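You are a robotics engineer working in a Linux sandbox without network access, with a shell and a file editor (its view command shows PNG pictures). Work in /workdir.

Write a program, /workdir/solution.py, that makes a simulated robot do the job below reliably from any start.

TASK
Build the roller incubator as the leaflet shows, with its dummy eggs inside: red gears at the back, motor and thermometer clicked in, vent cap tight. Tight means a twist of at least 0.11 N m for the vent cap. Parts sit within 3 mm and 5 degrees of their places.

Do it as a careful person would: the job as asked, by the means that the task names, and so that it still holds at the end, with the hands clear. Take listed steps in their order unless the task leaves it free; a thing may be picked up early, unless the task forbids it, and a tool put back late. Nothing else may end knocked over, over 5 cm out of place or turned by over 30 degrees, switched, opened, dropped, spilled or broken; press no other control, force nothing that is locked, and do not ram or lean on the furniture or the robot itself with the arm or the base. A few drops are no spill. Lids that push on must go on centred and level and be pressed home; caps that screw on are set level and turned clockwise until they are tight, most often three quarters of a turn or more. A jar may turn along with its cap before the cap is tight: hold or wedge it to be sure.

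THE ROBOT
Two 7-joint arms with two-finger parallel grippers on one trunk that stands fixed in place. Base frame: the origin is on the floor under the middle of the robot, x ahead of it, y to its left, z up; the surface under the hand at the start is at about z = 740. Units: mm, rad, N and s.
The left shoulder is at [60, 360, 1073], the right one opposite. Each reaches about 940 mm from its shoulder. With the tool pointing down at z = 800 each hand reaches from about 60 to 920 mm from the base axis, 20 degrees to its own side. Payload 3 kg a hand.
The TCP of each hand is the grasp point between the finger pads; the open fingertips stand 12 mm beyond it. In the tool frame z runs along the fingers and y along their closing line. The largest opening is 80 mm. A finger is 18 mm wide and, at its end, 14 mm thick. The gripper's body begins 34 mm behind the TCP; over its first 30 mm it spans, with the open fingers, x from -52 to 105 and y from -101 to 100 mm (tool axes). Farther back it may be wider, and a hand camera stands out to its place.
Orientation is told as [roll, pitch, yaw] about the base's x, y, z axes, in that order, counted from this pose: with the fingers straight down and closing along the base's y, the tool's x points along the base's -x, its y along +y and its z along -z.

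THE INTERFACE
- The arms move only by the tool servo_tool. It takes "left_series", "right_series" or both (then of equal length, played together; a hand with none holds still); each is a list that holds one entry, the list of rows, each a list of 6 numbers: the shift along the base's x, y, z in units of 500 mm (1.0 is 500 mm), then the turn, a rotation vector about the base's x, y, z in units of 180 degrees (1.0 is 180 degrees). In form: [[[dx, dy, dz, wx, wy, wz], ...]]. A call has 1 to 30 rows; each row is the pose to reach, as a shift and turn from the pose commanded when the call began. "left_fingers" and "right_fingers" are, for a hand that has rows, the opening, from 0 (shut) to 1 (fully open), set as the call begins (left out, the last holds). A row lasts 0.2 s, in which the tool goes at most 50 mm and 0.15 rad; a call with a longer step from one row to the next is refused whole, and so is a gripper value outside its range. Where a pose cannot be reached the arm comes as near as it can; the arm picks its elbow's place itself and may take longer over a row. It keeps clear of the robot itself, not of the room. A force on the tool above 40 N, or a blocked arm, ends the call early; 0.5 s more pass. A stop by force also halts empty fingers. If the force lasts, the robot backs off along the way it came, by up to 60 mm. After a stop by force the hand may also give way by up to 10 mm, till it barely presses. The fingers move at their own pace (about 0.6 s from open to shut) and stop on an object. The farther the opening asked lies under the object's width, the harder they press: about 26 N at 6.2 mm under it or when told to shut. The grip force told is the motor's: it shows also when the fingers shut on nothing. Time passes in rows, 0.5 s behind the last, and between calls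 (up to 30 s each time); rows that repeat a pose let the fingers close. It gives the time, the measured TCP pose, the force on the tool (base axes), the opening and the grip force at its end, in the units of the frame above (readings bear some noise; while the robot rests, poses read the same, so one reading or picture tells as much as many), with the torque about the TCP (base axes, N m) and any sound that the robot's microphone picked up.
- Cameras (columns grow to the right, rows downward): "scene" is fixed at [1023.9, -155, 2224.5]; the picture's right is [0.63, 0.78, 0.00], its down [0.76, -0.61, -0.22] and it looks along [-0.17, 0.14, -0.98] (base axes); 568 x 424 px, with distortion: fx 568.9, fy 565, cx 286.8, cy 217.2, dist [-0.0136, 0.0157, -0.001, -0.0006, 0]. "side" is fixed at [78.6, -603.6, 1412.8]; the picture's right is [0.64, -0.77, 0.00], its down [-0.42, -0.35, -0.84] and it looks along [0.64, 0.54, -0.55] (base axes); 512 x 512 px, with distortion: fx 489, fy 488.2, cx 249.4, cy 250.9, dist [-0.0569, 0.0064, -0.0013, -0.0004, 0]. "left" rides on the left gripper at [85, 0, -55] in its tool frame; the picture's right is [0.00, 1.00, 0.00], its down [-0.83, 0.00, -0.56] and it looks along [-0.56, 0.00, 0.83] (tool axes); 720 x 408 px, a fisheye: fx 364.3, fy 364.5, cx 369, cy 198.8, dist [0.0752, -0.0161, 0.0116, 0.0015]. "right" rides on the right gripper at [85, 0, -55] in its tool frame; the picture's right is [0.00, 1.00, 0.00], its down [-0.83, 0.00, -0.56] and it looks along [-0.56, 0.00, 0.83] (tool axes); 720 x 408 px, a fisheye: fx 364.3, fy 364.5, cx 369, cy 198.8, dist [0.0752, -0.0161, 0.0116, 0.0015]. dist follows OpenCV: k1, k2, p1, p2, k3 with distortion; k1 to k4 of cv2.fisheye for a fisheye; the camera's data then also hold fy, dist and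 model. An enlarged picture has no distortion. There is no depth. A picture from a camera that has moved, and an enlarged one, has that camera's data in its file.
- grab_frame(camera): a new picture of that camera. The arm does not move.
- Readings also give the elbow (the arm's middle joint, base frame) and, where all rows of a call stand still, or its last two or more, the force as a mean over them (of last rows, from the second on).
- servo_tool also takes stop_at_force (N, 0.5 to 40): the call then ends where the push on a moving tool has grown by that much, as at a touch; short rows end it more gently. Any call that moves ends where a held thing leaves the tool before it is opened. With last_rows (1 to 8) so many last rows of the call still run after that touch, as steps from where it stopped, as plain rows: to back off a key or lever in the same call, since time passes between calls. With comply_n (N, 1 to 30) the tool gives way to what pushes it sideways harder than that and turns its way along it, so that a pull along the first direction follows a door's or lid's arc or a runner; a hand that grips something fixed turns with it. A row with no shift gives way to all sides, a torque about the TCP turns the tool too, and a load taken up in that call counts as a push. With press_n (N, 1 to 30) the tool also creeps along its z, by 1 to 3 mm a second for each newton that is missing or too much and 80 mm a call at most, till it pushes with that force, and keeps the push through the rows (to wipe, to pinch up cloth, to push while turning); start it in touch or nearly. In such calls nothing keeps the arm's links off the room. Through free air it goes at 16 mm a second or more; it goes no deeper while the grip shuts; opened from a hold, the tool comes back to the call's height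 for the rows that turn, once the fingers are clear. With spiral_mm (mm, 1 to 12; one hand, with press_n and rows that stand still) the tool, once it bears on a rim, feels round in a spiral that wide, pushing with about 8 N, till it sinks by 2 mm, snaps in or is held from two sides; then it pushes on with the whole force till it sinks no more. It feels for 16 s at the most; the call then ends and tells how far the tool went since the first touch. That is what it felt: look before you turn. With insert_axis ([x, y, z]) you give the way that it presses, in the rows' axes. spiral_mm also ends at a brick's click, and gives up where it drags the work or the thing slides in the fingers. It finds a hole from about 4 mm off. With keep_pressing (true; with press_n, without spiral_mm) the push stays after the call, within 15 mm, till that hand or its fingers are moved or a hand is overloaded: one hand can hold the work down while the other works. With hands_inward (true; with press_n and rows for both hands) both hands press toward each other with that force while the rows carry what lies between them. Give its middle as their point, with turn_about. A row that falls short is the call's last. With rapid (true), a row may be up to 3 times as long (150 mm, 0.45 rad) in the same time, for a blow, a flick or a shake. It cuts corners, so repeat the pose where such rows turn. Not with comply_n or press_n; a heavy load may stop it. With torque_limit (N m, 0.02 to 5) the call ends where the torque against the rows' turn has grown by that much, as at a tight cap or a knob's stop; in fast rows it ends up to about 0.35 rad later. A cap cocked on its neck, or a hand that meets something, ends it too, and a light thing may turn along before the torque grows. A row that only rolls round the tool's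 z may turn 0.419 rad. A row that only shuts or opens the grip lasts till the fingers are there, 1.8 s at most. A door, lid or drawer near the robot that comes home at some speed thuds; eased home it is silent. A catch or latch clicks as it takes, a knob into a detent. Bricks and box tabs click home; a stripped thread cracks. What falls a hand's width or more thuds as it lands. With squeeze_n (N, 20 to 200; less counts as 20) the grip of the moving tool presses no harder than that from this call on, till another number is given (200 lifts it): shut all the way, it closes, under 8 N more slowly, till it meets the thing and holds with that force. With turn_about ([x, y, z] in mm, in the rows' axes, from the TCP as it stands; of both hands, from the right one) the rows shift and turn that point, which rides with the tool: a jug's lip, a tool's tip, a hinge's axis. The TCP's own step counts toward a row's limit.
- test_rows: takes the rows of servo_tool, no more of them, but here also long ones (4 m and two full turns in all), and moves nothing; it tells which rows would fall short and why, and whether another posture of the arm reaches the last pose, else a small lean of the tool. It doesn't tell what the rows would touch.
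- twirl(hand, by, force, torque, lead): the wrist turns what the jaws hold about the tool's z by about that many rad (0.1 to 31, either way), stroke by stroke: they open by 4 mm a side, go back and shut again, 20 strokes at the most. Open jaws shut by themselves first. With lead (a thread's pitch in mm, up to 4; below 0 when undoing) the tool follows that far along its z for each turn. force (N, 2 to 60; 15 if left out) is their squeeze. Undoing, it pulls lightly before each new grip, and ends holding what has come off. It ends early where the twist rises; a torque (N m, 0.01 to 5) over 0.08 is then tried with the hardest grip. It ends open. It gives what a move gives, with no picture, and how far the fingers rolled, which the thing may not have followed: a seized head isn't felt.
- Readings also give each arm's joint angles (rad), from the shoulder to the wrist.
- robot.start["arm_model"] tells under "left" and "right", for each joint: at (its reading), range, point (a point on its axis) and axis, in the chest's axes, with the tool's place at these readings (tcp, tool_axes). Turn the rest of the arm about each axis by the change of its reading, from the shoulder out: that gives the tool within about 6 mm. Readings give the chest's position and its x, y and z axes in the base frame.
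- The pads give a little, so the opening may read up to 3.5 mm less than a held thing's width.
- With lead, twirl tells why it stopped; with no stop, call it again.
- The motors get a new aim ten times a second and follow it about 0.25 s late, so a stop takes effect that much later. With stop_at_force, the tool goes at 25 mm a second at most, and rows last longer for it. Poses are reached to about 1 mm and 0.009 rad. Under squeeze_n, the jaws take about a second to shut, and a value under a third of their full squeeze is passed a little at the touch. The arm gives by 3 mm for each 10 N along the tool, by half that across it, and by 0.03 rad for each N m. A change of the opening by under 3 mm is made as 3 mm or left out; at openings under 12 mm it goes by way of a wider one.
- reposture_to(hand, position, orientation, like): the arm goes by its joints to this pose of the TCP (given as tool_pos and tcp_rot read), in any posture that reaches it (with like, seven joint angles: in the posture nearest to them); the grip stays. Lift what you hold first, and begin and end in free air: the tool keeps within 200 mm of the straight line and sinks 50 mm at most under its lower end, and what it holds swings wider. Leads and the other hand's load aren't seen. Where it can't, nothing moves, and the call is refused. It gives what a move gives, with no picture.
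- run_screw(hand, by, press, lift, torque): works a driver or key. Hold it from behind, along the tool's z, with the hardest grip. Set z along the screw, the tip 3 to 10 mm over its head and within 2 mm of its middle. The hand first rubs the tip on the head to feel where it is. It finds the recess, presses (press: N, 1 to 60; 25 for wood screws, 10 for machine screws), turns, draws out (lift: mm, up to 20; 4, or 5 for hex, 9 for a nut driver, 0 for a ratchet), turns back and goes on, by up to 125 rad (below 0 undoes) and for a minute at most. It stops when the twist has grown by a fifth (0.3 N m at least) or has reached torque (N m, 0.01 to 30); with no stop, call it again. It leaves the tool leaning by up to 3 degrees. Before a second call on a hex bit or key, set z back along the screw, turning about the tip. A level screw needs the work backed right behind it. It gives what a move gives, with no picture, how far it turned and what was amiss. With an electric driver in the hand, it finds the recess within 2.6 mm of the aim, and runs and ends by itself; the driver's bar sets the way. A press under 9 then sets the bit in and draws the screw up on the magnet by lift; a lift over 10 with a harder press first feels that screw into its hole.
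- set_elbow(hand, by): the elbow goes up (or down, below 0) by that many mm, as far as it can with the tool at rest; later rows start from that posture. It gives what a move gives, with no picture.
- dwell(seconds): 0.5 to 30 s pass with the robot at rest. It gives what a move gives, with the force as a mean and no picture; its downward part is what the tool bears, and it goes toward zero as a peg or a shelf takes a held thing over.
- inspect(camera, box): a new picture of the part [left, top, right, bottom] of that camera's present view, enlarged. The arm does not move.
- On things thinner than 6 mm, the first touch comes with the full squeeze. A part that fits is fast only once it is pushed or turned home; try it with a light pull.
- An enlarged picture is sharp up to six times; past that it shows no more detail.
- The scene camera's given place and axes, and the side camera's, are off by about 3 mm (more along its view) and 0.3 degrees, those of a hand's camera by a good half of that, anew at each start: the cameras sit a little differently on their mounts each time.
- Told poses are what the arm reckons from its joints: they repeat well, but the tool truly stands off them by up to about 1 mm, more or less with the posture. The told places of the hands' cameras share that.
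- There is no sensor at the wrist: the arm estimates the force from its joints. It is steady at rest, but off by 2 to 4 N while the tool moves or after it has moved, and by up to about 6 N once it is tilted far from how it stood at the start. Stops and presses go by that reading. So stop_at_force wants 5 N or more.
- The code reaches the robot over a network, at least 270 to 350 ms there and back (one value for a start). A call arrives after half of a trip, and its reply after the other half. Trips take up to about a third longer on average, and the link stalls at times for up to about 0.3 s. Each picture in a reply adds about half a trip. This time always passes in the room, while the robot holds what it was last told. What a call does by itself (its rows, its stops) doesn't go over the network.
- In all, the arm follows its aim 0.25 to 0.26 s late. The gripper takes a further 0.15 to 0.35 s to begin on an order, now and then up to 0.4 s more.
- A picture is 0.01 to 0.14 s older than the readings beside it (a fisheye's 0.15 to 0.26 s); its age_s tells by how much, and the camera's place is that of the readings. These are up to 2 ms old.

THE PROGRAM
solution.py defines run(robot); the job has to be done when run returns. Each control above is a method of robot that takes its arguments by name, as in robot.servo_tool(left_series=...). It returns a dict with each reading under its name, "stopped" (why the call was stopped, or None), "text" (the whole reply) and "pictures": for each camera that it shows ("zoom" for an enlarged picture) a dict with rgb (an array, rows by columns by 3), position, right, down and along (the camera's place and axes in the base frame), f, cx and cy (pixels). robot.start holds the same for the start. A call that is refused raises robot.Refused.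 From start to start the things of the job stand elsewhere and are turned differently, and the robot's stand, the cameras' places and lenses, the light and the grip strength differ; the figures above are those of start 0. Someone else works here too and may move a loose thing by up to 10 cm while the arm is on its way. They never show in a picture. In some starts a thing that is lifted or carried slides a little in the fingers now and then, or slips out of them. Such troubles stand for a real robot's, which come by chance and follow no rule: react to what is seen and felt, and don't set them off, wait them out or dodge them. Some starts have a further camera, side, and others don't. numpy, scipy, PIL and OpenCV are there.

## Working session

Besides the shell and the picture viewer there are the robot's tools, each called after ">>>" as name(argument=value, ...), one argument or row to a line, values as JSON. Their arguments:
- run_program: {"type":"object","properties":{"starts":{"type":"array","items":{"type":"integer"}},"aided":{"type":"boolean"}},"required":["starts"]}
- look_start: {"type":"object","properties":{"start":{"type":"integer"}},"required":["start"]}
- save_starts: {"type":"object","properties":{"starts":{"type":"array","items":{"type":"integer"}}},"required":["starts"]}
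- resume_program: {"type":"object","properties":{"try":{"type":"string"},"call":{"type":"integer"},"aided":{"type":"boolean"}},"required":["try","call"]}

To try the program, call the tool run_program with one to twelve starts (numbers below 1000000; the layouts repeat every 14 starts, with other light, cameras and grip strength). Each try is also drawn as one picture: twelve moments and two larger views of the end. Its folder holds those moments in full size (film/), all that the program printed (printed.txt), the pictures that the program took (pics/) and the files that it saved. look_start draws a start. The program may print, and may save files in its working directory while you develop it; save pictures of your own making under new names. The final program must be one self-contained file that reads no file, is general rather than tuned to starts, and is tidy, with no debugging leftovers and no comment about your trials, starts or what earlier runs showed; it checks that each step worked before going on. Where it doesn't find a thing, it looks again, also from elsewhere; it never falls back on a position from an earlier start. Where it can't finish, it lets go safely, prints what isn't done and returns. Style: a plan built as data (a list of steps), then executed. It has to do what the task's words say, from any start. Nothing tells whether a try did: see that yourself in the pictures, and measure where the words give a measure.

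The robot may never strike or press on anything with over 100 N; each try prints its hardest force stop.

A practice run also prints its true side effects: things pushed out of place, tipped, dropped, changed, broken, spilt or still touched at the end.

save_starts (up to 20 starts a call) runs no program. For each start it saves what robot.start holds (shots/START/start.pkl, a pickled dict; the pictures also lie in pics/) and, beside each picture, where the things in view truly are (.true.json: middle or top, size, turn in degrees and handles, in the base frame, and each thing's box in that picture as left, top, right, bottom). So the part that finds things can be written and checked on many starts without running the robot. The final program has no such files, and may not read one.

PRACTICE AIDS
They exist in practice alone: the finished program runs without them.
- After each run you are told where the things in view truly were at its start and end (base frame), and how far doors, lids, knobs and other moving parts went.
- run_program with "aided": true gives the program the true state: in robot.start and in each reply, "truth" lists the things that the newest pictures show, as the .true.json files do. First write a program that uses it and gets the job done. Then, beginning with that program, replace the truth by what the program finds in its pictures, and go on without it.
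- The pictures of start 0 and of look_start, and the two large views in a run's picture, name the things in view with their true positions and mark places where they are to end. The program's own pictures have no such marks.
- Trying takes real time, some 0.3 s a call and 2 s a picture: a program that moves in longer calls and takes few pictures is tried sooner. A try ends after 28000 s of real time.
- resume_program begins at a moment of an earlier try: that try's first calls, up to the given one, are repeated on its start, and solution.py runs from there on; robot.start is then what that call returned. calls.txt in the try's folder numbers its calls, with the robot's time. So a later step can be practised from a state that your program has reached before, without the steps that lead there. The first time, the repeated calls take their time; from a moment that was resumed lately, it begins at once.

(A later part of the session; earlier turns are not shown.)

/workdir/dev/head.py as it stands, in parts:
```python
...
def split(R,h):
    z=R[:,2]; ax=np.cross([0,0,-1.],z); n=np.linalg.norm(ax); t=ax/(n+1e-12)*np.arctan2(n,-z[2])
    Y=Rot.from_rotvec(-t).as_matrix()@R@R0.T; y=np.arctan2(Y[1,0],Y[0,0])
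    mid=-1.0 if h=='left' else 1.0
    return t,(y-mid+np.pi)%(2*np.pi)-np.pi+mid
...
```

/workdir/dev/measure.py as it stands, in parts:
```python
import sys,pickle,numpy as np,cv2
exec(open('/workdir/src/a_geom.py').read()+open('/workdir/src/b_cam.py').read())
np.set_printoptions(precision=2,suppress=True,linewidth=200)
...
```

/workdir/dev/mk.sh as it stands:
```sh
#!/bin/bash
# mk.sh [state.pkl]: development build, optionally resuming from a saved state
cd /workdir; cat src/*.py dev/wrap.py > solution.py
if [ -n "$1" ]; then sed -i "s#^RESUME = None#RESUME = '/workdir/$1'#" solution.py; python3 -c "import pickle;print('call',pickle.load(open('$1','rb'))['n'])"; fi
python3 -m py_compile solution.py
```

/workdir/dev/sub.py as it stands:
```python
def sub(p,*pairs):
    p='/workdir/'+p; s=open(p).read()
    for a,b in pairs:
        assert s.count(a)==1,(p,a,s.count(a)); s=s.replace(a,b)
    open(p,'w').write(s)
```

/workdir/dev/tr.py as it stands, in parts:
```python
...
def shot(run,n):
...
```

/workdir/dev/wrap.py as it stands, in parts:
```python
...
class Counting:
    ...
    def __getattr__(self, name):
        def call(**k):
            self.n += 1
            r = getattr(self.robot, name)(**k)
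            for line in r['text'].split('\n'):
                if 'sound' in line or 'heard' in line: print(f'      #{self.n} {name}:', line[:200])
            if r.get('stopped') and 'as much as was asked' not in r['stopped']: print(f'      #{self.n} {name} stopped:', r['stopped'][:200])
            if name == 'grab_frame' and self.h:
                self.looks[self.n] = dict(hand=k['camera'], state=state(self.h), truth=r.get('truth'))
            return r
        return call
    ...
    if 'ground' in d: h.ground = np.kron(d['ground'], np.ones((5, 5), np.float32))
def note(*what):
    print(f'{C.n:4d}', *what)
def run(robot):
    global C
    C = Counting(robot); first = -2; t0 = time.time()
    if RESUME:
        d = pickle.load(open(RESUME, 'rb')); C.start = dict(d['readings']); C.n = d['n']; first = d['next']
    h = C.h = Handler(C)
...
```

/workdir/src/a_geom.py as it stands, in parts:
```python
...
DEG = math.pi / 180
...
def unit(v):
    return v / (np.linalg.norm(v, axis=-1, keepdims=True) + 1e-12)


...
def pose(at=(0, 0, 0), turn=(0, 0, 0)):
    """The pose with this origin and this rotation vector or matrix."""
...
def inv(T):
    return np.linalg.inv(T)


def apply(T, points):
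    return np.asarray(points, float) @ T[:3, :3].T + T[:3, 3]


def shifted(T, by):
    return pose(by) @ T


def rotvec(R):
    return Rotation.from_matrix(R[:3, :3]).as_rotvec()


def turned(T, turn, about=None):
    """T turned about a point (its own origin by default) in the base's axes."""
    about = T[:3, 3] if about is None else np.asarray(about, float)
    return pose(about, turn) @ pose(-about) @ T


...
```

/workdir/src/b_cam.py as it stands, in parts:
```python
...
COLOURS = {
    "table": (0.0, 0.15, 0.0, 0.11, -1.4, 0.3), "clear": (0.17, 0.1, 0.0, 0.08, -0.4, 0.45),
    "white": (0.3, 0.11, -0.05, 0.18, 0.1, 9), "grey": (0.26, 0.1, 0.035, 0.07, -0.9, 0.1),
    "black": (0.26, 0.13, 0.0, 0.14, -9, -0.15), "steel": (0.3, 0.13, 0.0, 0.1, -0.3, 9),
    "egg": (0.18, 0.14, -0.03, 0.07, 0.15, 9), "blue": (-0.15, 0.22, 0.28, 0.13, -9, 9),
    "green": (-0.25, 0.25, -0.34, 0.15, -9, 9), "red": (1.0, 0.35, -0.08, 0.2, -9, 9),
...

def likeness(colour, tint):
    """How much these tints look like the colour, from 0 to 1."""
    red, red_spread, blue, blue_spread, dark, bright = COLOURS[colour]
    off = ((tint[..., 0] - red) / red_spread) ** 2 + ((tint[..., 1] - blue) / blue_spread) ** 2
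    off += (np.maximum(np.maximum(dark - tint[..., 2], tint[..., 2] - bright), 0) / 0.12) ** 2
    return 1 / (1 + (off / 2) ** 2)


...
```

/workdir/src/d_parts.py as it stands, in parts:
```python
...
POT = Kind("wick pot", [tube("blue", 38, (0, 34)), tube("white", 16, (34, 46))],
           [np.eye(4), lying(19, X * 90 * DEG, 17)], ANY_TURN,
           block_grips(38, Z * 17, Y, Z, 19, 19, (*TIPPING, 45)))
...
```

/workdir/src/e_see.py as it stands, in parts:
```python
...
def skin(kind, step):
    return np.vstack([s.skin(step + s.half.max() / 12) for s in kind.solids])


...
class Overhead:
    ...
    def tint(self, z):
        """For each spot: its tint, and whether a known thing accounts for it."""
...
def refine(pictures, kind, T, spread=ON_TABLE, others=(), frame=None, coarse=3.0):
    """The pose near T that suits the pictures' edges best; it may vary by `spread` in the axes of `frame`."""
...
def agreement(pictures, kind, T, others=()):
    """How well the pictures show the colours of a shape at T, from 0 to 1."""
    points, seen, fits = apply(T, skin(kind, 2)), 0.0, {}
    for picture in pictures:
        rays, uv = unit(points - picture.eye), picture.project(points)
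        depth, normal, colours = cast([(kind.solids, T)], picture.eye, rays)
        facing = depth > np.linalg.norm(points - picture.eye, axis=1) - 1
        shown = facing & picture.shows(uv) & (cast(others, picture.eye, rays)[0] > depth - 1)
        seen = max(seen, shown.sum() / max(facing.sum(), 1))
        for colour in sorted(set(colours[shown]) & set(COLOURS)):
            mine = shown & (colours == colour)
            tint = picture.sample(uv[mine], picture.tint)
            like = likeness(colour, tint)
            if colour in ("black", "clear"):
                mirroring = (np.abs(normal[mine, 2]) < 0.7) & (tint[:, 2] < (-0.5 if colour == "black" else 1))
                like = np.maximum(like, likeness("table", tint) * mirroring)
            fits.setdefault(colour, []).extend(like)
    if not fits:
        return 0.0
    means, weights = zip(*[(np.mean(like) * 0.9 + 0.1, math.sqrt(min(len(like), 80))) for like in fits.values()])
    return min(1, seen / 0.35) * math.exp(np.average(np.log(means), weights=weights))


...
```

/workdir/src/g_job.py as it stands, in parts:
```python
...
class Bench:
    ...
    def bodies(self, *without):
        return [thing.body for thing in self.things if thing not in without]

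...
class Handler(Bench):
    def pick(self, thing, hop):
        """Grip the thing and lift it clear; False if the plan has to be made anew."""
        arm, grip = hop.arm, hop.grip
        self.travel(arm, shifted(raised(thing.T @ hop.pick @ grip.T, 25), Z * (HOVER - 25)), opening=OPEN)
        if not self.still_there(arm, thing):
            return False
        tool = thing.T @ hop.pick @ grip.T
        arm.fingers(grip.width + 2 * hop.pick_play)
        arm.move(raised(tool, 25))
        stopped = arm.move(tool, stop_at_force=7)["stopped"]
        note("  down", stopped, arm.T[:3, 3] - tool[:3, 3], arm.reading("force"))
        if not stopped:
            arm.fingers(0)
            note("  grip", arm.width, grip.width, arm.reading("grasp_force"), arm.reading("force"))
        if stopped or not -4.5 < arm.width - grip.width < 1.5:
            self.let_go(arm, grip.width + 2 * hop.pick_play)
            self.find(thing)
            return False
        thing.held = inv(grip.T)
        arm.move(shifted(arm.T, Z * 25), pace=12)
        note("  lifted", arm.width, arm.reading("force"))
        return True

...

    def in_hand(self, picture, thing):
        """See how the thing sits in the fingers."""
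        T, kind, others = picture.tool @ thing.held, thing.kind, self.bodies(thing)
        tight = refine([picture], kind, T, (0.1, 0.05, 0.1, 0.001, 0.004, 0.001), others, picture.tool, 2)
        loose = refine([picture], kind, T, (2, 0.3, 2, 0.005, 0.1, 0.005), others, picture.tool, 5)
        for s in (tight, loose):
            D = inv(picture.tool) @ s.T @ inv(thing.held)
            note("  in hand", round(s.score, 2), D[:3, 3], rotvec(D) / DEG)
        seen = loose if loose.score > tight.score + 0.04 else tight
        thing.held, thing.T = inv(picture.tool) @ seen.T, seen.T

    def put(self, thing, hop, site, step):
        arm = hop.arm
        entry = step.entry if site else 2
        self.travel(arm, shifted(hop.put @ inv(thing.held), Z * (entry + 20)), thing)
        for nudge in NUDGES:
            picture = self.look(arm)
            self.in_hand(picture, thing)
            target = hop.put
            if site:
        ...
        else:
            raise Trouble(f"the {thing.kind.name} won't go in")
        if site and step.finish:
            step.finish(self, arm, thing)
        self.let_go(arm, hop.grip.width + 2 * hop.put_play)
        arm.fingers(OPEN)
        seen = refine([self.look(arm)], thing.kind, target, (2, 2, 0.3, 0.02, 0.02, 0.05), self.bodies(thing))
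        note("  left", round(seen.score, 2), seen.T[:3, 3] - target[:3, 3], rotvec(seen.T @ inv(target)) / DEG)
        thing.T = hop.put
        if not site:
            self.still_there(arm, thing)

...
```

View /tmp/s.png

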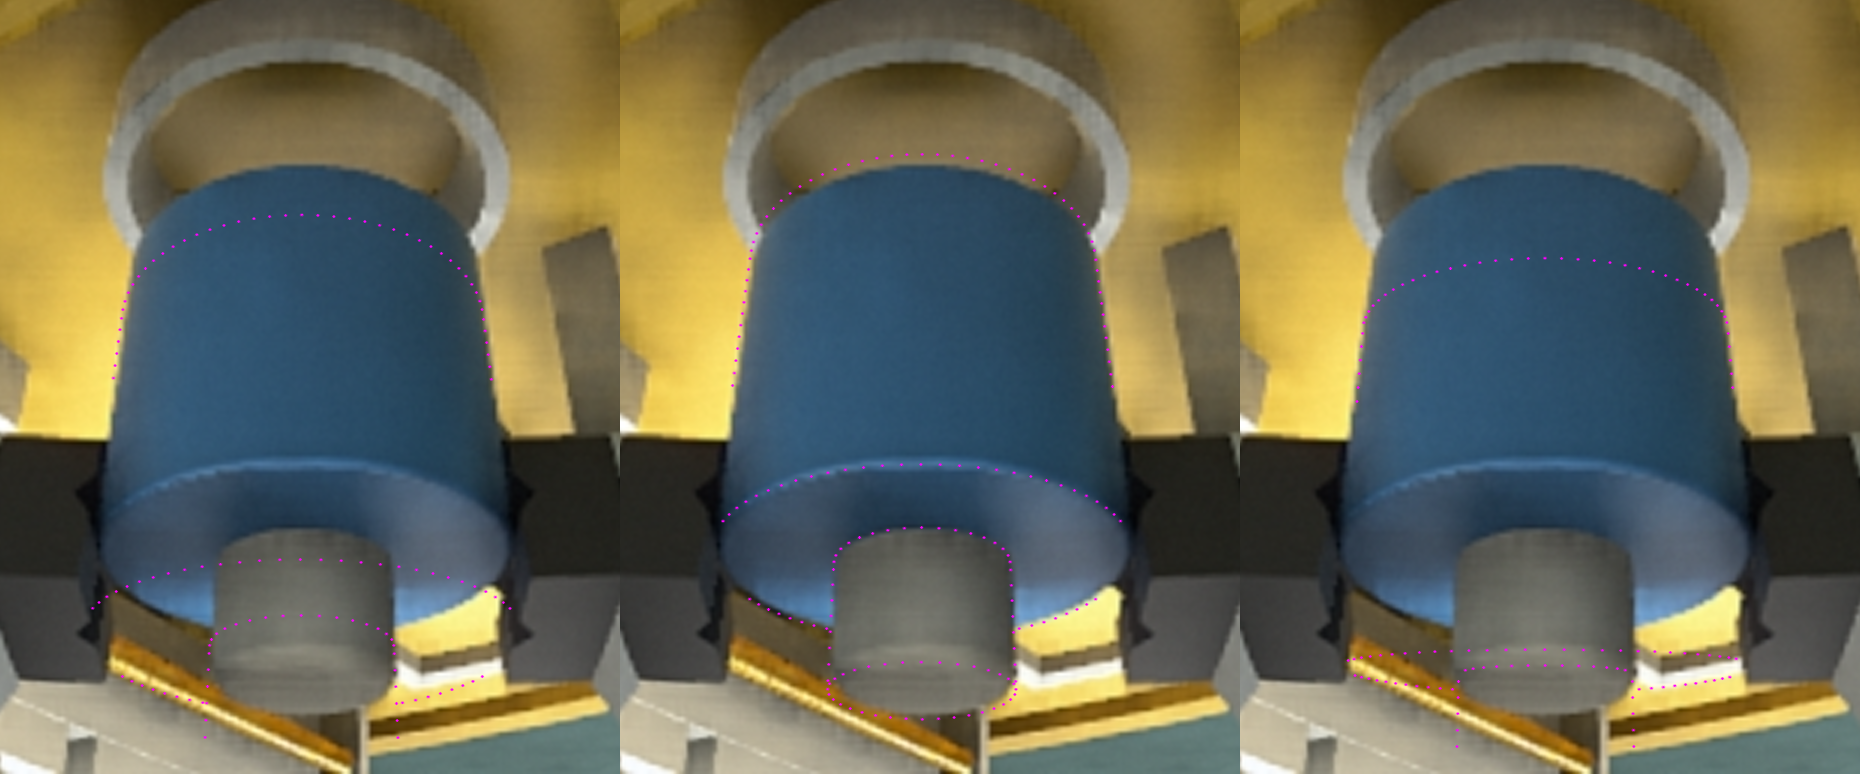

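View /workdir/start0/pics/000_side.png

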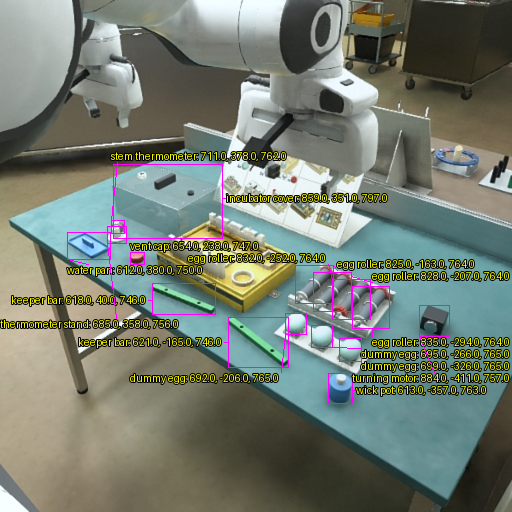

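```bash
cd /workdir; export OMP_NUM_THREADS=1 OPENBLAS_NUM_THREADS=1; cat > /tmp/t5.py <<'E'
exec(open('/workdir/dev/tr.py').read())
COLOURS['white']=(0.3, 0.11, -0.05, 0.18, -0.8, 9)
for n in (37,41,65):
    p,W=shot('011',n); w=[w for w in W if w.kind is POT][0]
    print([ {k:o[k] for k in ('centre','yaw','tilt','size') if k in o} for o in p.truth if 'pot' in o['name']])
    T0=p.tool@shot('011',37)[1][[i for i,q in enumerate(W) if q.kind is POT][0]].held; others=[q.body for q in W if q is not w]
    print(apply(T0,Z*23)); t0=time.time(); R=[]
    for d in (0,4,8,12):
        for a in (0,-10,10):
            T=shifted(turned(T0,p.tool[:3,1]*a*DEG,p.tool[:3,3]),-Z*d)
            s=refine([p],POT,T,(1.5,0.2,1.5,0.003,0.06,0.003),others,p.tool,2); ag=agreement([p],POT,s.T,others)
            R.append((round(s.score,2),round(s.score**2/ag,2),round(ag,2),d,a,apply(s.T,Z*23).round(1),(rotvec(s.T@inv(T0))/DEG).round(1)))
    for r in sorted(R,key=lambda r:-r[0])[:5]: print('  ',*r)
    print(time.time()-t0)
E
python3 /tmp/t5.py
```

```text
[{'centre': [718.0, -48.0, 825.0], 'yaw': 34.0, 'tilt': 0, 'size': [38.0, 38.0, 46.0]}]
[717.42 -48.03 832.88]
   0.79 0.76 0.81 4 0 [718.4 -46.  823.8] [-0.  0.  0.]
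   0.79 0.77 0.81 8 0 [718.4 -46.  823.8] [-0.1  0.   0. ]
   0.79 0.77 0.81 8 -10 [718.4 -46.  823.8] [ 0. -0.  0.]
   0.79 0.76 0.81 8 10 [718.4 -46.  823.8] [-0.2  0.1  0. ]
   0.79 0.77 0.81 12 0 [718.4 -45.9 823.8] [-0.1  0.   0. ]
0.5991420745849609
[{'centre': [716.0, -50.0, 824.0], 'yaw': 33.0, 'tilt': 13, 'size': [38.0, 38.0, 46.0]}]
[714.91 -51.86 831.59]
   0.74 0.77 0.72 4 0 [716.8 -48.1 823.3] [0.  0.1 0. ]
   0.74 0.77 0.72 8 0 [716.8 -48.  823.3] [0.1 0.1 0. ]
   0.74 0.77 0.71 8 -10 [716.8 -48.1 823.3] [ 0.2 -0.   0. ]
   0.74 0.77 0.72 8 10 [716.8 -48.  823.3] [-0.   0.1  0. ]
   0.74 0.77 0.71 12 0 [716.8 -48.  823.3] [0.1 0.1 0. ]
0.6458930969238281
[{'centre': [718.0, -51.0, 825.0], 'yaw': 33.0, 'tilt': 14, 'size': [38.0, 38.0, 46.0]}]
[717.03 -52.77 832.15]
   0.74 0.77 0.71 4 0 [718.8 -49.4 824.7] [-0.9  0.6  0. ]
   0.74 0.77 0.71 4 -10 [718.8 -49.5 824.7] [-0.8  0.6  0. ]
   0.74 0.77 0.71 4 10 [718.8 -49.4 824.7] [-1.1  0.8  0. ]
   0.74 0.77 0.71 8 0 [718.8 -49.4 824.7] [-0.9  0.6  0. ]
   0.74 0.77 0.71 8 -10 [718.8 -49.5 824.7] [-0.8  0.5  0. ]
0.6541199684143066
```

```bash
cd /workdir; cat > /tmp/e.py <<'E'
exec(open('/workdir/dev/sub.py').read())
sub('src/b_cam.py',('''def likeness(colour, tint):
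    """How much these tints look like the colour, from 0 to 1."""''','''def likeness(colour, tint, shade=0.0):
    """How much these tints look like the colour, from 0 to 1; it may be darker by `shade`."""'''),
('np.maximum(dark - tint[..., 2]','np.maximum(dark - shade - tint[..., 2]'))
sub('src/e_see.py',('like = likeness(colour, tint)\n','like = likeness(colour, tint, 0.9 * (np.linalg.norm(points[mine] - picture.tool[:3, 3], axis=1) < 60))\n'))
s=open('src/g_job.py').read()
a=s.index('    def in_hand('); b=s.index('    def put(')
s=s[:a]+'''    def in_hand(self, picture, thing):
        """See how the thing sits in the fingers: it may have slid down the pads, or turned between them."""
        tool, kind, others = picture.tool, thing.kind, self.bodies(thing)
        T, down = tool @ thing.held, unit(tool[:3, 1] * tool[2, 1] - Z)
        pads = pose(apply(tool, Z * 5), np.array([np.cross(tool[:3, 1], down), tool[:3, 1], down]).T)
        best = refine([picture], kind, T, (0.01,) * 3 + (1e-4,) * 3, others, pads, 1)
        note("  in hand as it was", round(best.score, 2))
        for spread, turns, gain in (((0.01, 0.01, 2, 1e-4, 1e-4, 1e-4), (0,), 0.02), ((0.01, 0.01, 2, 1e-4, 0.06, 1e-4), (0, -8, 8), 0.04),
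                                    ((2, 0.01, 2, 1e-4, 0.06, 1e-4), (0, -10, 10, -22, 22), 0.1)):
            starts = [shifted(turned(T, tool[:3, 1] * turn * DEG, pads[:3, 3]), down * slid) for turn in turns for slid in (-3, 0, 3.5, 7, 10.5)]
            seen = max((refine([picture], kind, start, spread, others, pads, 1.9) for start in starts), key=lambda s: s.score)
            D = inv(pads) @ seen.T @ inv(T) @ pads
            note("  in hand", round(seen.score, 2), D[:3, 3], round(rotvec(D)[1] / DEG, 1))
            best = seen if seen.score > best.score + gain else best
        thing.held, thing.T = inv(tool) @ best.T, best.T
        note("  truth", thing)

'''+s[b:]
s=s.replace('''        thing.held = inv(grip.T)
''','''        thing.held = pose(apply(inv(arm.T), tool[:3, 3]) * [1, 0, 1]) @ inv(grip.T)
''')
s=s.replace('''        thing.T = hop.put
        if not site:''','''        thing.T, thing.held = hop.put, None
        note("  truth", thing)
        if not site:''')
open('src/g_job.py','w').write(s)
sub('dev/wrap.py',('''def note(*what):
''','''def note(*what):
    if what[0].strip() == 'truth':
        t = what[1]; P = apply(t.T, skin(t.kind, 3)); L = apply(inv(t.T), P); c = apply(t.T, (L.min(0) + L.max(0)) / 2)
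        O = [o for o in C.truth or () if t.kind.name.split()[-1] == o['name'].split()[-1]]
        if not O: return
        o = min(O, key=lambda o: np.linalg.norm(c - o['centre'])); what = ('   TRUE-est', o['centre'] - c, 'yaw', o['yaw'], 'tilt', o.get('tilt'))
'''),('''            if name == 'grab_frame' and self.h:
''','''            if name == 'grab_frame' and self.h:
                self.truth = r.get('truth')
'''))
E
python3 /tmp/e.py; dev/mk.sh runs/011_start13/state0.pkl; grep -n "" runs/011_start13/calls.txt | sed -n '1,3p;26,30p' | cut -c1-200
```

```text
call 27
1:1 3.2 s servo_tool
2:2 6.9 s servo_tool
3:3 7.3 s grab_frame
26:26 103.3 s servo_tool
27:27 103.7 s grab_frame
28:28 110.9 s servo_tool
29:29 115.5 s servo_tool
30:30 115.8 s grab_frame
```

>>> resume_program(
  try="011_start13",
  call=27,
  aided=true,
)

```text
start 13: the program ran to its end; ended at 1033 s after 414 calls; force stops 0; side effects: none; picture: runs/012_start13/film.png
truly, at the start (base frame, mm): water pan middle [675.0, 448.0, 750.0], turned -37.0 degrees; wick pot middle [853.0, -461.0, 763.0], turned -30.0 degrees; egg roller middle [831.0, -216.0, 764.0], turned -88.0 degrees; egg roller middle [833.0, -260.0, 764.0], turned -88.0 degrees; egg roller middle [835.0, -306.0, 764.0], turned -88.0 degrees; egg roller middle [836.0, -348.0, 764.0], turned -88.0 degrees; keeper bar middle [642.0, 148.0, 746.0], turned -99.0 degrees; keeper bar middle [600.0, -93.0, 746.0], turned -85.0 degrees; dummy egg middle [679.0, -174.0, 765.0], turned -89.0 degrees; dummy egg middle [680.0, -234.0, 765.0], turned -89.0 degrees; dummy egg middle [681.0, -294.0, 765.0], turned -89.0 degrees; incubator cover middle [895.0, 422.0, 797.0], turned -174.0 degrees; turning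 motor middle [724.0, -463.0, 757.0], turned -53.0 degrees; vent cap middle [596.0, 259.0, 747.0], turned 15.0 degrees; stem thermometer middle [594.0, 293.0, 760.0], turned -84.0 degrees; egg cradle middle [680.0, -234.0, 745.0], turned -89.0 degrees
truly, at the end (base frame, mm): water pan middle [756.0, 72.0, 790.0], turned -90.0 degrees; wick pot middle [718.0, -47.0, 803.0], turned 34.0 degrees; egg roller middle [763.0, 50.0, 818.0], turned -90.0 degrees; egg roller middle [763.0, 4.0, 818.0], turned -90.0 degrees; egg roller middle [763.0, 138.0, 818.0], turned 90.0 degrees; egg roller middle [764.0, 93.0, 818.0], turned -90.0 degrees; keeper bar middle [696.0, 72.0, 831.0], turned 90.0 degrees; keeper bar middle [831.0, 71.0, 831.0], turned 90.0 degrees; dummy egg middle [734.0, 27.0, 839.0], turned -90.0 degrees; dummy egg middle [732.0, 115.0, 839.0], turned 90.0 degrees; dummy egg middle [787.0, 71.0, 840.0], turned 90.0 degrees; incubator cover middle [762.0, 45.0, 837.0], turned -90.0 degrees; turning motor middle [808.0, -45.0, 808.0], turned -90.0 degrees; vent cap middle [762.0, 137.0, 878.0], turned 66.0 degrees; stem thermometer middle [761.0, -47.0, 881.0], turned 12.0 degrees; thermometer stand middle [683.0, 322.0, 756.0], turned -90.0 degrees
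11, -1.92]
chest position: [-0.3, 0.0, 1072.9]
chest axes: [[1.0, 0.0, 0.0003], [0.0, 1.0, 0.0], [-0.0003, 0.0, 1.0]]
 421   left 0.55 [ 0.8 -0.8 -0.7] [ 0.6 -6.2 -0. ]
 421    TRUE-est [ 0.3 -0.7 10.6] yaw 12.0 tilt 4
== 14 call 421 t=918 real=739
 421 vent cap l0>0 w32.5 [3]
 423   sees vent cap 0.79 [ 0.4 -0.5 -0. ] 0.0
 426   down None [ 0.4 -0.  -0.4] [-1.4 -1.9  1.7]
 427   grip 31.9 32.5 43.1 [-0.2 -1.4  0.4]
 428   lifted 31.9 [-1.2  0.  -1.3]
 430   in hand as it was 0.67
 430   in hand 0.66 [-0.  -0.   0.7] 0.0
 430   in hand 0.81 [-0.6  0.   0.6] 2.9
 430   in hand 0.84 [-2.4 -0.   1.8] 1.9
 430    TRUE-est [-0.9  0.1  0.4] yaw 11.0 tilt 0
 430   site 0.56 [ 0.6 -0.5  0. ] [ 0.  0. -0.]
 432   set True [0.4 0.2 6.1] [-0.3 -0.5  0.8] 31.8
 433   twirl time: 973.7
left_tool_pos: [763.0, 137.8, 887.5]
left_tcp_rot: [0.028, 0.047, -2.985]
left_force: [-0.6, -0.2, 0.4]
left_mean force: [-0.52, -0.44, 0.23]
left_torque: [-0.15, 0.03, 0.05]
left_width: 49.1
left_grasp_force: 0.1
left_joint angles: [0.016, 0.801, 0.382, 1.421, -0.335, 0.929, -2.505]
left_elbow: [340.0, 325.0, 1238.1]
right_tool_pos: [479.8, -399.5, 1100.0]
right_tcp_rot: [0.005, -0.002, -0.002]
right_force: [0.7, 1.0, -1.1]
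right_mean force: [0.83, 1.07, -1.13]
right_torque: [-0.15, 0.13, -0.07]
right_width: 80.0
right_grasp_force: 0.1
right_joint angles: [0.098, -0.414, -0.176, 2.417, -0.072, 1.131, -0.033]
right_elbow: [9.0, -380.0, 1395.1]
chest position: [-0.0, 0.0, 1072.9]
chest axes: [[1.0, 0.0, 0.0], [0.0, 1.0, 0.0], [0.0, 0.0, 1.0]]
fingers rolled: 9.006
strokes: 4
 434   twirl time: 1017.7
left_tool_pos: [762.2, 137.9, 884.8]
left_tcp_rot: [0.044, 0.033, -2.559]
left_force: [-0.6, 0.4, 1.3]
left_mean force: [-0.51, 0.36, 1.12]
left_torque: [-0.16, 0.04, 0.05]
left_width: 49.1
left_grasp_force: 0.1
left_joint angles: [0.009, 0.806, 0.391, 1.426, -0.347, 0.923, -2.073]
left_elbow: [340.0, 326.0, 1236.9]
right_tool_pos: [479.8, -399.5, 1100.0]
right_tcp_rot: [0.005, -0.002, -0.002]
right_force: [0.2, 0.5, -1.9]
right_mean force: [0.2, 0.52, -1.94]
right_torque: [-0.19, 0.17, -0.09]
right_width: 80.0
right_grasp_force: 0.1
right_joint angles: [0.098, -0.414, -0.176, 2.417, -0.072, 1.131, -0.033]
right_elbow: [9.0, -380.0, 1395.1]
chest position: [-0.0, 0.0, 1072.9]
chest axes: [[1.0, 0.0, 0.0], [0.0, 1.0, 0.0], [0.0, 0.0, 1.0]]
fingers rolled: 9.006
strokes: 4
 439   left 0.71 [-1.6  1.6 -1.5] [ 0.2 -0.1  0.1]
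 439    TRUE-est [-0.7  0.3 -0.4] yaw 66.0 tilt 0
ALL DONE 441 1033 846
```

```bash
cd /workdir; grep -vE '^(left_|right_|chest)' runs/012_start13/printed.txt | cut -c1-150 | grep -vE 'in hand [0-9]' | head -210
```

```text
== 0 call 27 t=103 real=0
  27 wick pot r10>10 w38 [4]
  30   sees wick pot 0.75 [ 0.5  0.2 -0. ] 0.0
  33   down None [-0.   0.   0.8] [-0.9  1.1 -1.1]
  34   grip 36.5 38 42.9 [-0.8  1.4 -1.1]
  35   lifted 36.5 [ 1.5  1.3 -1.6]
  37   in hand as it was 0.58
  37    TRUE-est [-0.3 -0.9  1.5] yaw 33.0 tilt 0
  37   site 0.43 [-0.3 -0.1 -0.1] [ 0. -0. -0.]
  39   set True [ 0.7  0.6 -0.8] [0.5 0.1 0.5] 36.2
  44   left 0.71 [-0.3 -0.5 -0.9] [-0.2  0.5  0. ]
  44    TRUE-est [0.3 0.3 0.1] yaw 34.0 tilt 0
== 1 call 44 t=139 real=38
  44 water pan l0>0 w6 [4]
  47   sees water pan 0.75 [0.4 0.4 0. ] 0.0
  50   down stopped in row 2 (left hand): the force on the tool changed by as much as was asked; the commanded pose now lies on the row's line, as far
  57 find water pan 0.74 [675.3 448.1 740.1] [-0.  0.  1.]
  57 water pan l0>0 w6 [4]
  59   sees water pan 0.75 [-0.4 -0.3  0. ] 0.1
  62   down stopped in row 2 (left hand): the force on the tool changed by as much as was asked; the commanded pose now lies on the row's line, as far
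  69 find water pan 0.73 [675.7 447.8 740.1] [-0.  0.  1.]
  69 water pan l0>0 w6 [4]
  71   sees water pan 0.76 [ 0.2 -0.1  0. ] 0.1
  74   down stopped in row 2 (left hand): the force on the tool changed by as much as was asked; the commanded pose now lies on the row's line, as far
  81 find water pan 0.73 [676.4 448.1 740.2] [-0.  0.  1.]
  81 water pan l0>0 w6 [4]
  83   sees water pan 0.76 [-0.2  0.1  0. ] 0.0
  86   down stopped in row 2 (left hand): the force on the tool changed by as much as was asked; the commanded pose now lies on the row's line, as far
  93 find water pan 0.74 [676.7 448.2 740.2] [-0.  0.  1.]
  93 water pan l0>0 w6 [4]
  95   sees water pan 0.75 [-0.3  0.2  0. ] 0.0
  98   down None [0.  0.3 3.4] [-0.5 -1.9  7.5]
  99   grip 5.0 6 43.1 [ 0.9 -1.6  7.6]
 100   lifted 5.0 [-1.9 -0.4 -0.7]
 102   in hand as it was 0.52
 102    TRUE-est [ 0.4  0.4 -0.3] yaw -90.0 tilt 0
 102   site 0.48 [0.5 0.7 0.5] [-0. -0. -0.]
 104   set True [ 0.5 -0.   0.9] [-0.4 -1.   1.8] 5.0
 109   left 0.78 [1.  2.2 0.2] [-2.7 -3.4  0.4]
 109    TRUE-est [ 1.3  1.3 -0.4] yaw -90.0 tilt 0
== 2 call 109 t=285 real=158
 109 turning motor r-30>60 w44 [6]
 112   sees turning motor 0.77 [-0.6 -0.1 -0. ] 1.2
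 115   down None [0.3 0.1 0.3] [1.7 2.1 1.2]
 116   grip 44.0 44 43.5 [1.8 2.  1.2]
 117   lifted 44.0 [ 0.8  1.2 -1.4]
 120   in hand as it was 0.49
 120    TRUE-est [0.7 0.  2. ] yaw -90.0 tilt 0
 120   site 0.51 [-0.9 -0.4  0.2] [-0. -0. -0.]
 122   set True [0.6 0.1 6.8] [0.3 1.5 0.7] 44.0
 123   push time: 321.8
right joints allow a turn about the tool's z of: [4.014, -2.269]
 124   pull time: 323.1
right joints allow a turn about the tool's z of: [4.014, -2.269]
 129   left 0.63 [0.9 0.2 0.4] [-8.  -2.5  0.4]
 129    TRUE-est [0.3 2.3 4.1] yaw -90.0 tilt 24
== 3 call 129 t=330 real=202
 129 egg roller r10>10 w24 [5]
 132   sees egg roller 0.71 [ 0.1 -0.  -0. ] 0.0
 135   down None [ 0.4  0.5 -0.2] [-0.1  0.9 -0.9]
 136   grip 22.9 24 43.1 [ 0.1  1.  -0.6]
 137   lifted 22.9 [-1.   0.6 -1.2]
 139   in hand as it was 0.64
 139    TRUE-est [0.1 0.7 1. ] yaw -89.0 tilt 93
 139   site 0.51 [ 0.3 -0.2 -0. ] [ 0.  0. -0.]
 141   set True [ 0.5  0.1 -0.4] [ 0.8  0.7 -0.9] 22.9
 146   left 0.79 [-0.6  0.3 -0.2] [ 0.   0.4 -0.1]
 146    TRUE-est [0.3 1.3 0.1] yaw -90.0 tilt 90
== 4 call 146 t=363 real=234
 146 egg roller r10>10 w24 [5]
 148   sees egg roller 0.75 [ 0.1 -0.5 -0. ] 0.3
 151   down None [ 0.1 -0.1  1.1] [-0.7  1.8 -0.6]
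 152   grip 22.8 24 43.0 [-0.7  1.8 -0.7]
 153   lifted 22.8 [-0.7  1.2 -0.7]
 155   in hand as it was 0.8
 155    TRUE-est [-0.4  1.   0.2] yaw -90.0 tilt 90
 155   site 0.49 [ 0.1 -0.2  0.1] [0. 0. 0.]
 157   set True [ 0.2  0.4 -0.3] [-0.7 -0.5  0.3] 22.8
 162   left 0.77 [-0.2  0.4 -0.1] [ 0.   0.5 -0.1]
 162    TRUE-est [0.3 1.3 0.1] yaw -90.0 tilt 90
== 5 call 162 t=394 real=264
 162 egg roller r0>0 w24 [10] via [ 660. -460.]
 164   sees egg roller 0.8 [-0.1  0.1 -0. ] 0.2
 167   down None [0.2 0.1 0.6] [ 0.6  0.7 -0.5]
 168   grip 22.6 24 42.9 [ 0.4  0.7 -0.6]
 169   lifted 22.6 [ 0.1  1.5 -1.1]
 171   in hand as it was 0.69
 171    TRUE-est [ 0.3  0.4 -0.2] yaw -105.0 tilt 89
 173   set True [ 1.5  0.5 -0.6] [ 0.6  1.8 -1. ] 22.6
 178   left 0.72 [ 1.1  0.2 -0.4] [ 0.   0.  -0.3]
 178    TRUE-est [2.  1.  0.3] yaw -105.0 tilt 90
 179   sees egg roller 0.73 [ 0.9  0.2 -0. ] 0.4
 179 egg roller r20>20 w24 [5]
 181   sees egg roller 0.79 [ 0.4 -0.2 -0. ] 0.5
 184   down None [ 0.2 -0.3  0.3] [-0.9  1.3  0.4]
 185   grip 22.9 24 42.9 [-0.9  1.3  0.4]
 186   lifted 22.9 [ 0.6  0.2 -2.5]
 188   in hand as it was 0.7
 188    TRUE-est [0.2 0.6 3.2] yaw -90.0 tilt 90
 188   site 0.46 [ 0.4 -0.2  0.2] [0.  0.  0.1]
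 190   set True [0.4 0.5 0.9] [-0.5 -0.1 -0.4] 22.9
 195   left 0.76 [-0.3 -0.3 -0.2] [ 0.   0.6 -0.2]
 195    TRUE-est [1.3 0.3 0.1] yaw -90.0 tilt 90
== 6 call 195 t=458 real=331
 195 egg roller r-20>-20 w24 [6]
 197   sees egg roller 0.72 [ 0.3  0.3 -0. ] 0.1
 200   down None [ 0.3 -0.1  0.2] [ 0.5  1.1 -1.6]
 201   grip 22.9 24 42.8 [ 0.6  1.1 -1.6]
 202   lifted 22.9 [ 0.6  1.1 -1.2]
 205   in hand as it was 0.83
 205    TRUE-est [0.2 0.8 0.5] yaw 90.0 tilt 90
 205   site 0.3 [-0.6 -1.1 -0.1] [-0. -0. -0.]
 207   set False [ 0.9  0.5 -0.5] [-0.9  2.2  1.4] 22.9
 212   left 0.79 [ 0.3  0.5 -0.7] [ 0.  -0.2  0.4]
 212    TRUE-est [0.3 0.3 0.1] yaw 90.0 tilt 90
== 7 call 212 t=497 real=370
 212 keeper bar l0>0 w13 [9] via [660. 540.]
 216   sees keeper bar 0.87 [ 0.1  0.9 -0. ] 0.0
 219   down None [ 0.3 -0.4  0. ] [-0.7 -1.2  1.1]
 220   grip 12.5 13 42.9 [-0.8 -1.2  1.1]
 221   lifted 12.5 [-0.3 -1.4  0.1]
 224   in hand as it was 0.64
 224    TRUE-est [ 1.  -0.3 -0.1] yaw 0.0 tilt 0
 226   set True [0.1 0.3 0.3] [-0.4 -0.9  0.4] 12.5
 231   left 0.88 [ 0.1 -0.3  0. ] [0.  0.4 0.2]
 231    TRUE-est [ 1.  0. -0.] yaw 0.0 tilt 0
 232   sees keeper bar 0.87 [-0.1 -0.3 -0. ] 0.2
 232 keeper bar l-30>-30 w13 [5]
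 234   sees keeper bar 0.87 [ 0.6 -0.2 -0. ] 0.0
 237   down None [-0.5  0.5 -0.1] [-0.4 -1.5 -0.3]
 238   grip 12.2 13 43.0 [ 0.1 -0.9  0.5]
 239   lifted 12.2 [ 0.2 -1.8 -0.6]
 242   in hand as it was 0.82
 242    TRUE-est [-0.3 -0.6  1. ] yaw 90.0 tilt 0
 242   site 0.39 [0.5 0.2 0. ] [0. 0. 0.]
 244   set True [ 0.   0.3 -0.6] [-1.2 -1.   2.7] 12.2
 249   left 0.86 [ 0.  -0.2 -0.1] [-0.6 -0.  -0.4]
 249    TRUE-est [0.3 0.3 0. ] yaw 90.0 tilt 0
== 8 call 249 t=575 real=442
 249 keeper bar l-20>-20 w13 [8] via [660. 540.]
 251   sees keeper bar 0.87 [0.7 0.3 0. ] 0.0
 254   down None [-0.9  0.2  0.1] [-1.1 -1.7  1.5]
 255   grip 12.0 13 43.4 [-1.  -1.8  1.6]
 256   lifted 12.0 [-0.4 -0.7  1. ]
 258   in hand as it was 0.82
 258    TRUE-est [-0.1  0.1 -0.4] yaw -90.0 tilt 0
 260   set True [0.3 0.1 0.1] [-0.9 -1.   1.2] 12.0
 265   left 0.88 [0.6 0.2 0. ] [-0.5 -0.  -0. ]
 265    TRUE-est [ 0.  0. -0.] yaw -90.0 tilt 0
 266   sees keeper bar 0.88 [ 0.6  0.2 -0. ] 0.0
 266 keeper bar l-20>-20 w13 [4]
 268   sees keeper bar 0.88 [-0.1  0.2 -0. ] 0.0
 271   down None [-0.1 -0.4  0.5] [-0.2 -1.   0.7]
 272   grip 12.0 13 42.8 [ 0.  -1.   0.7]
 273   lifted 12.0 [-0.7 -1.4  0.6]
 276   in hand as it was 0.78
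 276    TRUE-est [-0.5  0.2  0.1] yaw 90.0 tilt 0
 276   site 0.21 [0.5 1.3 0. ] [-0.  0. -0.]
 278   set True [ 0.5  0.1 -0.2] [-0.5 -1.8 -0.5] 12.0
 283   left 0.74 [ 0.3  0.1 -0.1] [ 0.5 -0.2  0.2]
 283    TRUE-est [1.3 1.3 0. ] yaw 90.0 tilt 0
== 9 call 283 t=639 real=494
 283 dummy egg r-20>-20 w38 [5]
 286   sees dummy egg 0.85 [ 0.  -0.2 -0. ] 0.3
 289   down None [ 0.9 -0.2  0.5] [ 0.6  1.2 -0.7]
 290   grip 36.3 38 43.0 [ 0.6  1.1 -0.6]
 291   lifted 36.3 [ 0.2 -0.1 -1.4]
 294   in hand as it was 0.82
 294    TRUE-est [0.  0.1 0.1] yaw 90.0 tilt 90
 294   site 0.24 [-0.2 -0.3  0.1] [-0.  -0.  -0.1]
 296   set False [ 0.2  0.3 -0.8] [-1.   0.8  1.7] 36.3
 301   left 0.82 [ 0.   0.1 -0.2] [ 0.   0.1 -0.3]
 301    TRUE-est [-0.   0.3 -0.7] yaw 90.0 tilt 90
== 10 call 301 t=680 real=526
 301 dummy egg r-20>-20 w38 [5]
 304   sees dummy egg 0.85 [ 0.  -0.2 -0. ] 0.0
 307   down None [-0.9  0.   0.1] [-0.3  0.5 -0.7]
 308   grip 36.4 38 43.0 [-0.2  0.5 -0.7]
 309   lifted 36.4 [ 0.1  0.4 -2.3]
 312   in hand as it was 0.87
 312    TRUE-est [-0.3  0.7 -0.3] yaw 90.0 tilt 90
 312   site 0.22 [-0.4 -0.8  0. ] [-0. -0.  0.]
 314   set True [-0.1  0.5 -0.7] [-0.8 -0.1 -2. ] 36.4
 319   left 0.81 [-0.2  0.5 -0.1] [0.  0.1 0. ]
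 319    TRUE-est [-0.2  0.3 -0.7] yaw 90.0 tilt 90
== 11 call 319 t=721 real=557
 319 dummy egg r20>20 w38 [4]
 322   sees dummy egg 0.83 [-1.  -0.1 -0. ] 0.3
 325   down None [ 0.  -0.1  0.6] [-0.7  0.5 -1.1]
 326   grip 36.3 38 42.6 [-1.3  0.2 -1.4]
 327   lifted 36.3 [-0.8  0.9 -1.2]
 329   in hand as it was 0.67
 329    TRUE-est [0.7 0.2 0.1] yaw -90.0 tilt 90
 329   site 0.35 [ 0.  -0.1  0. ] [-0.  0. -0.]
 331   set False [ 0.3 -0.2 -0.2] [-1.1  0.5  1.5] 36.3
 336   left 0.76 [ 1.  -0.3 -0.3] [0.  0.3 0.1]
 336    TRUE-est [ 1.8  0.3 -0.7] yaw -90.0 tilt 90
== 12 call 336 t=755 real=583
 336 incubator cover l20>20 w70 [8] via [760. 540.]
 339   sees incubator cover 0.66 [ 2.1 -0.4 -0. ] 0.3
 342   down None [-0.6 -0.3 -0.4] [-1.2 -1.6  1. ]
 343   grip 70.0 70 43.2 [-1.8 -1.2  0.9]
 344   lifted 70.0 [-2.9 -1.4 -3.3]
 346   in hand as it was 0.62
 346    TRUE-est [-2.4 -1.3  0.2] yaw -165.0 tilt 0
 348   set True [ 1.  -0.3  0. ] [-1.1 -1.3 -3.1] 70.0
 353   left 0.73 [ 0.3 -0.8 -0.8] [-0.3  0.5 -0. ]
 353    TRUE-est [-1. -1.  0.] yaw -165.0 tilt 0
 354   sees incubator cover 0.65 [ 0.6 -1.2 -0. ] 0.3
 354 incubator cover l10>10 w16 [3]
```

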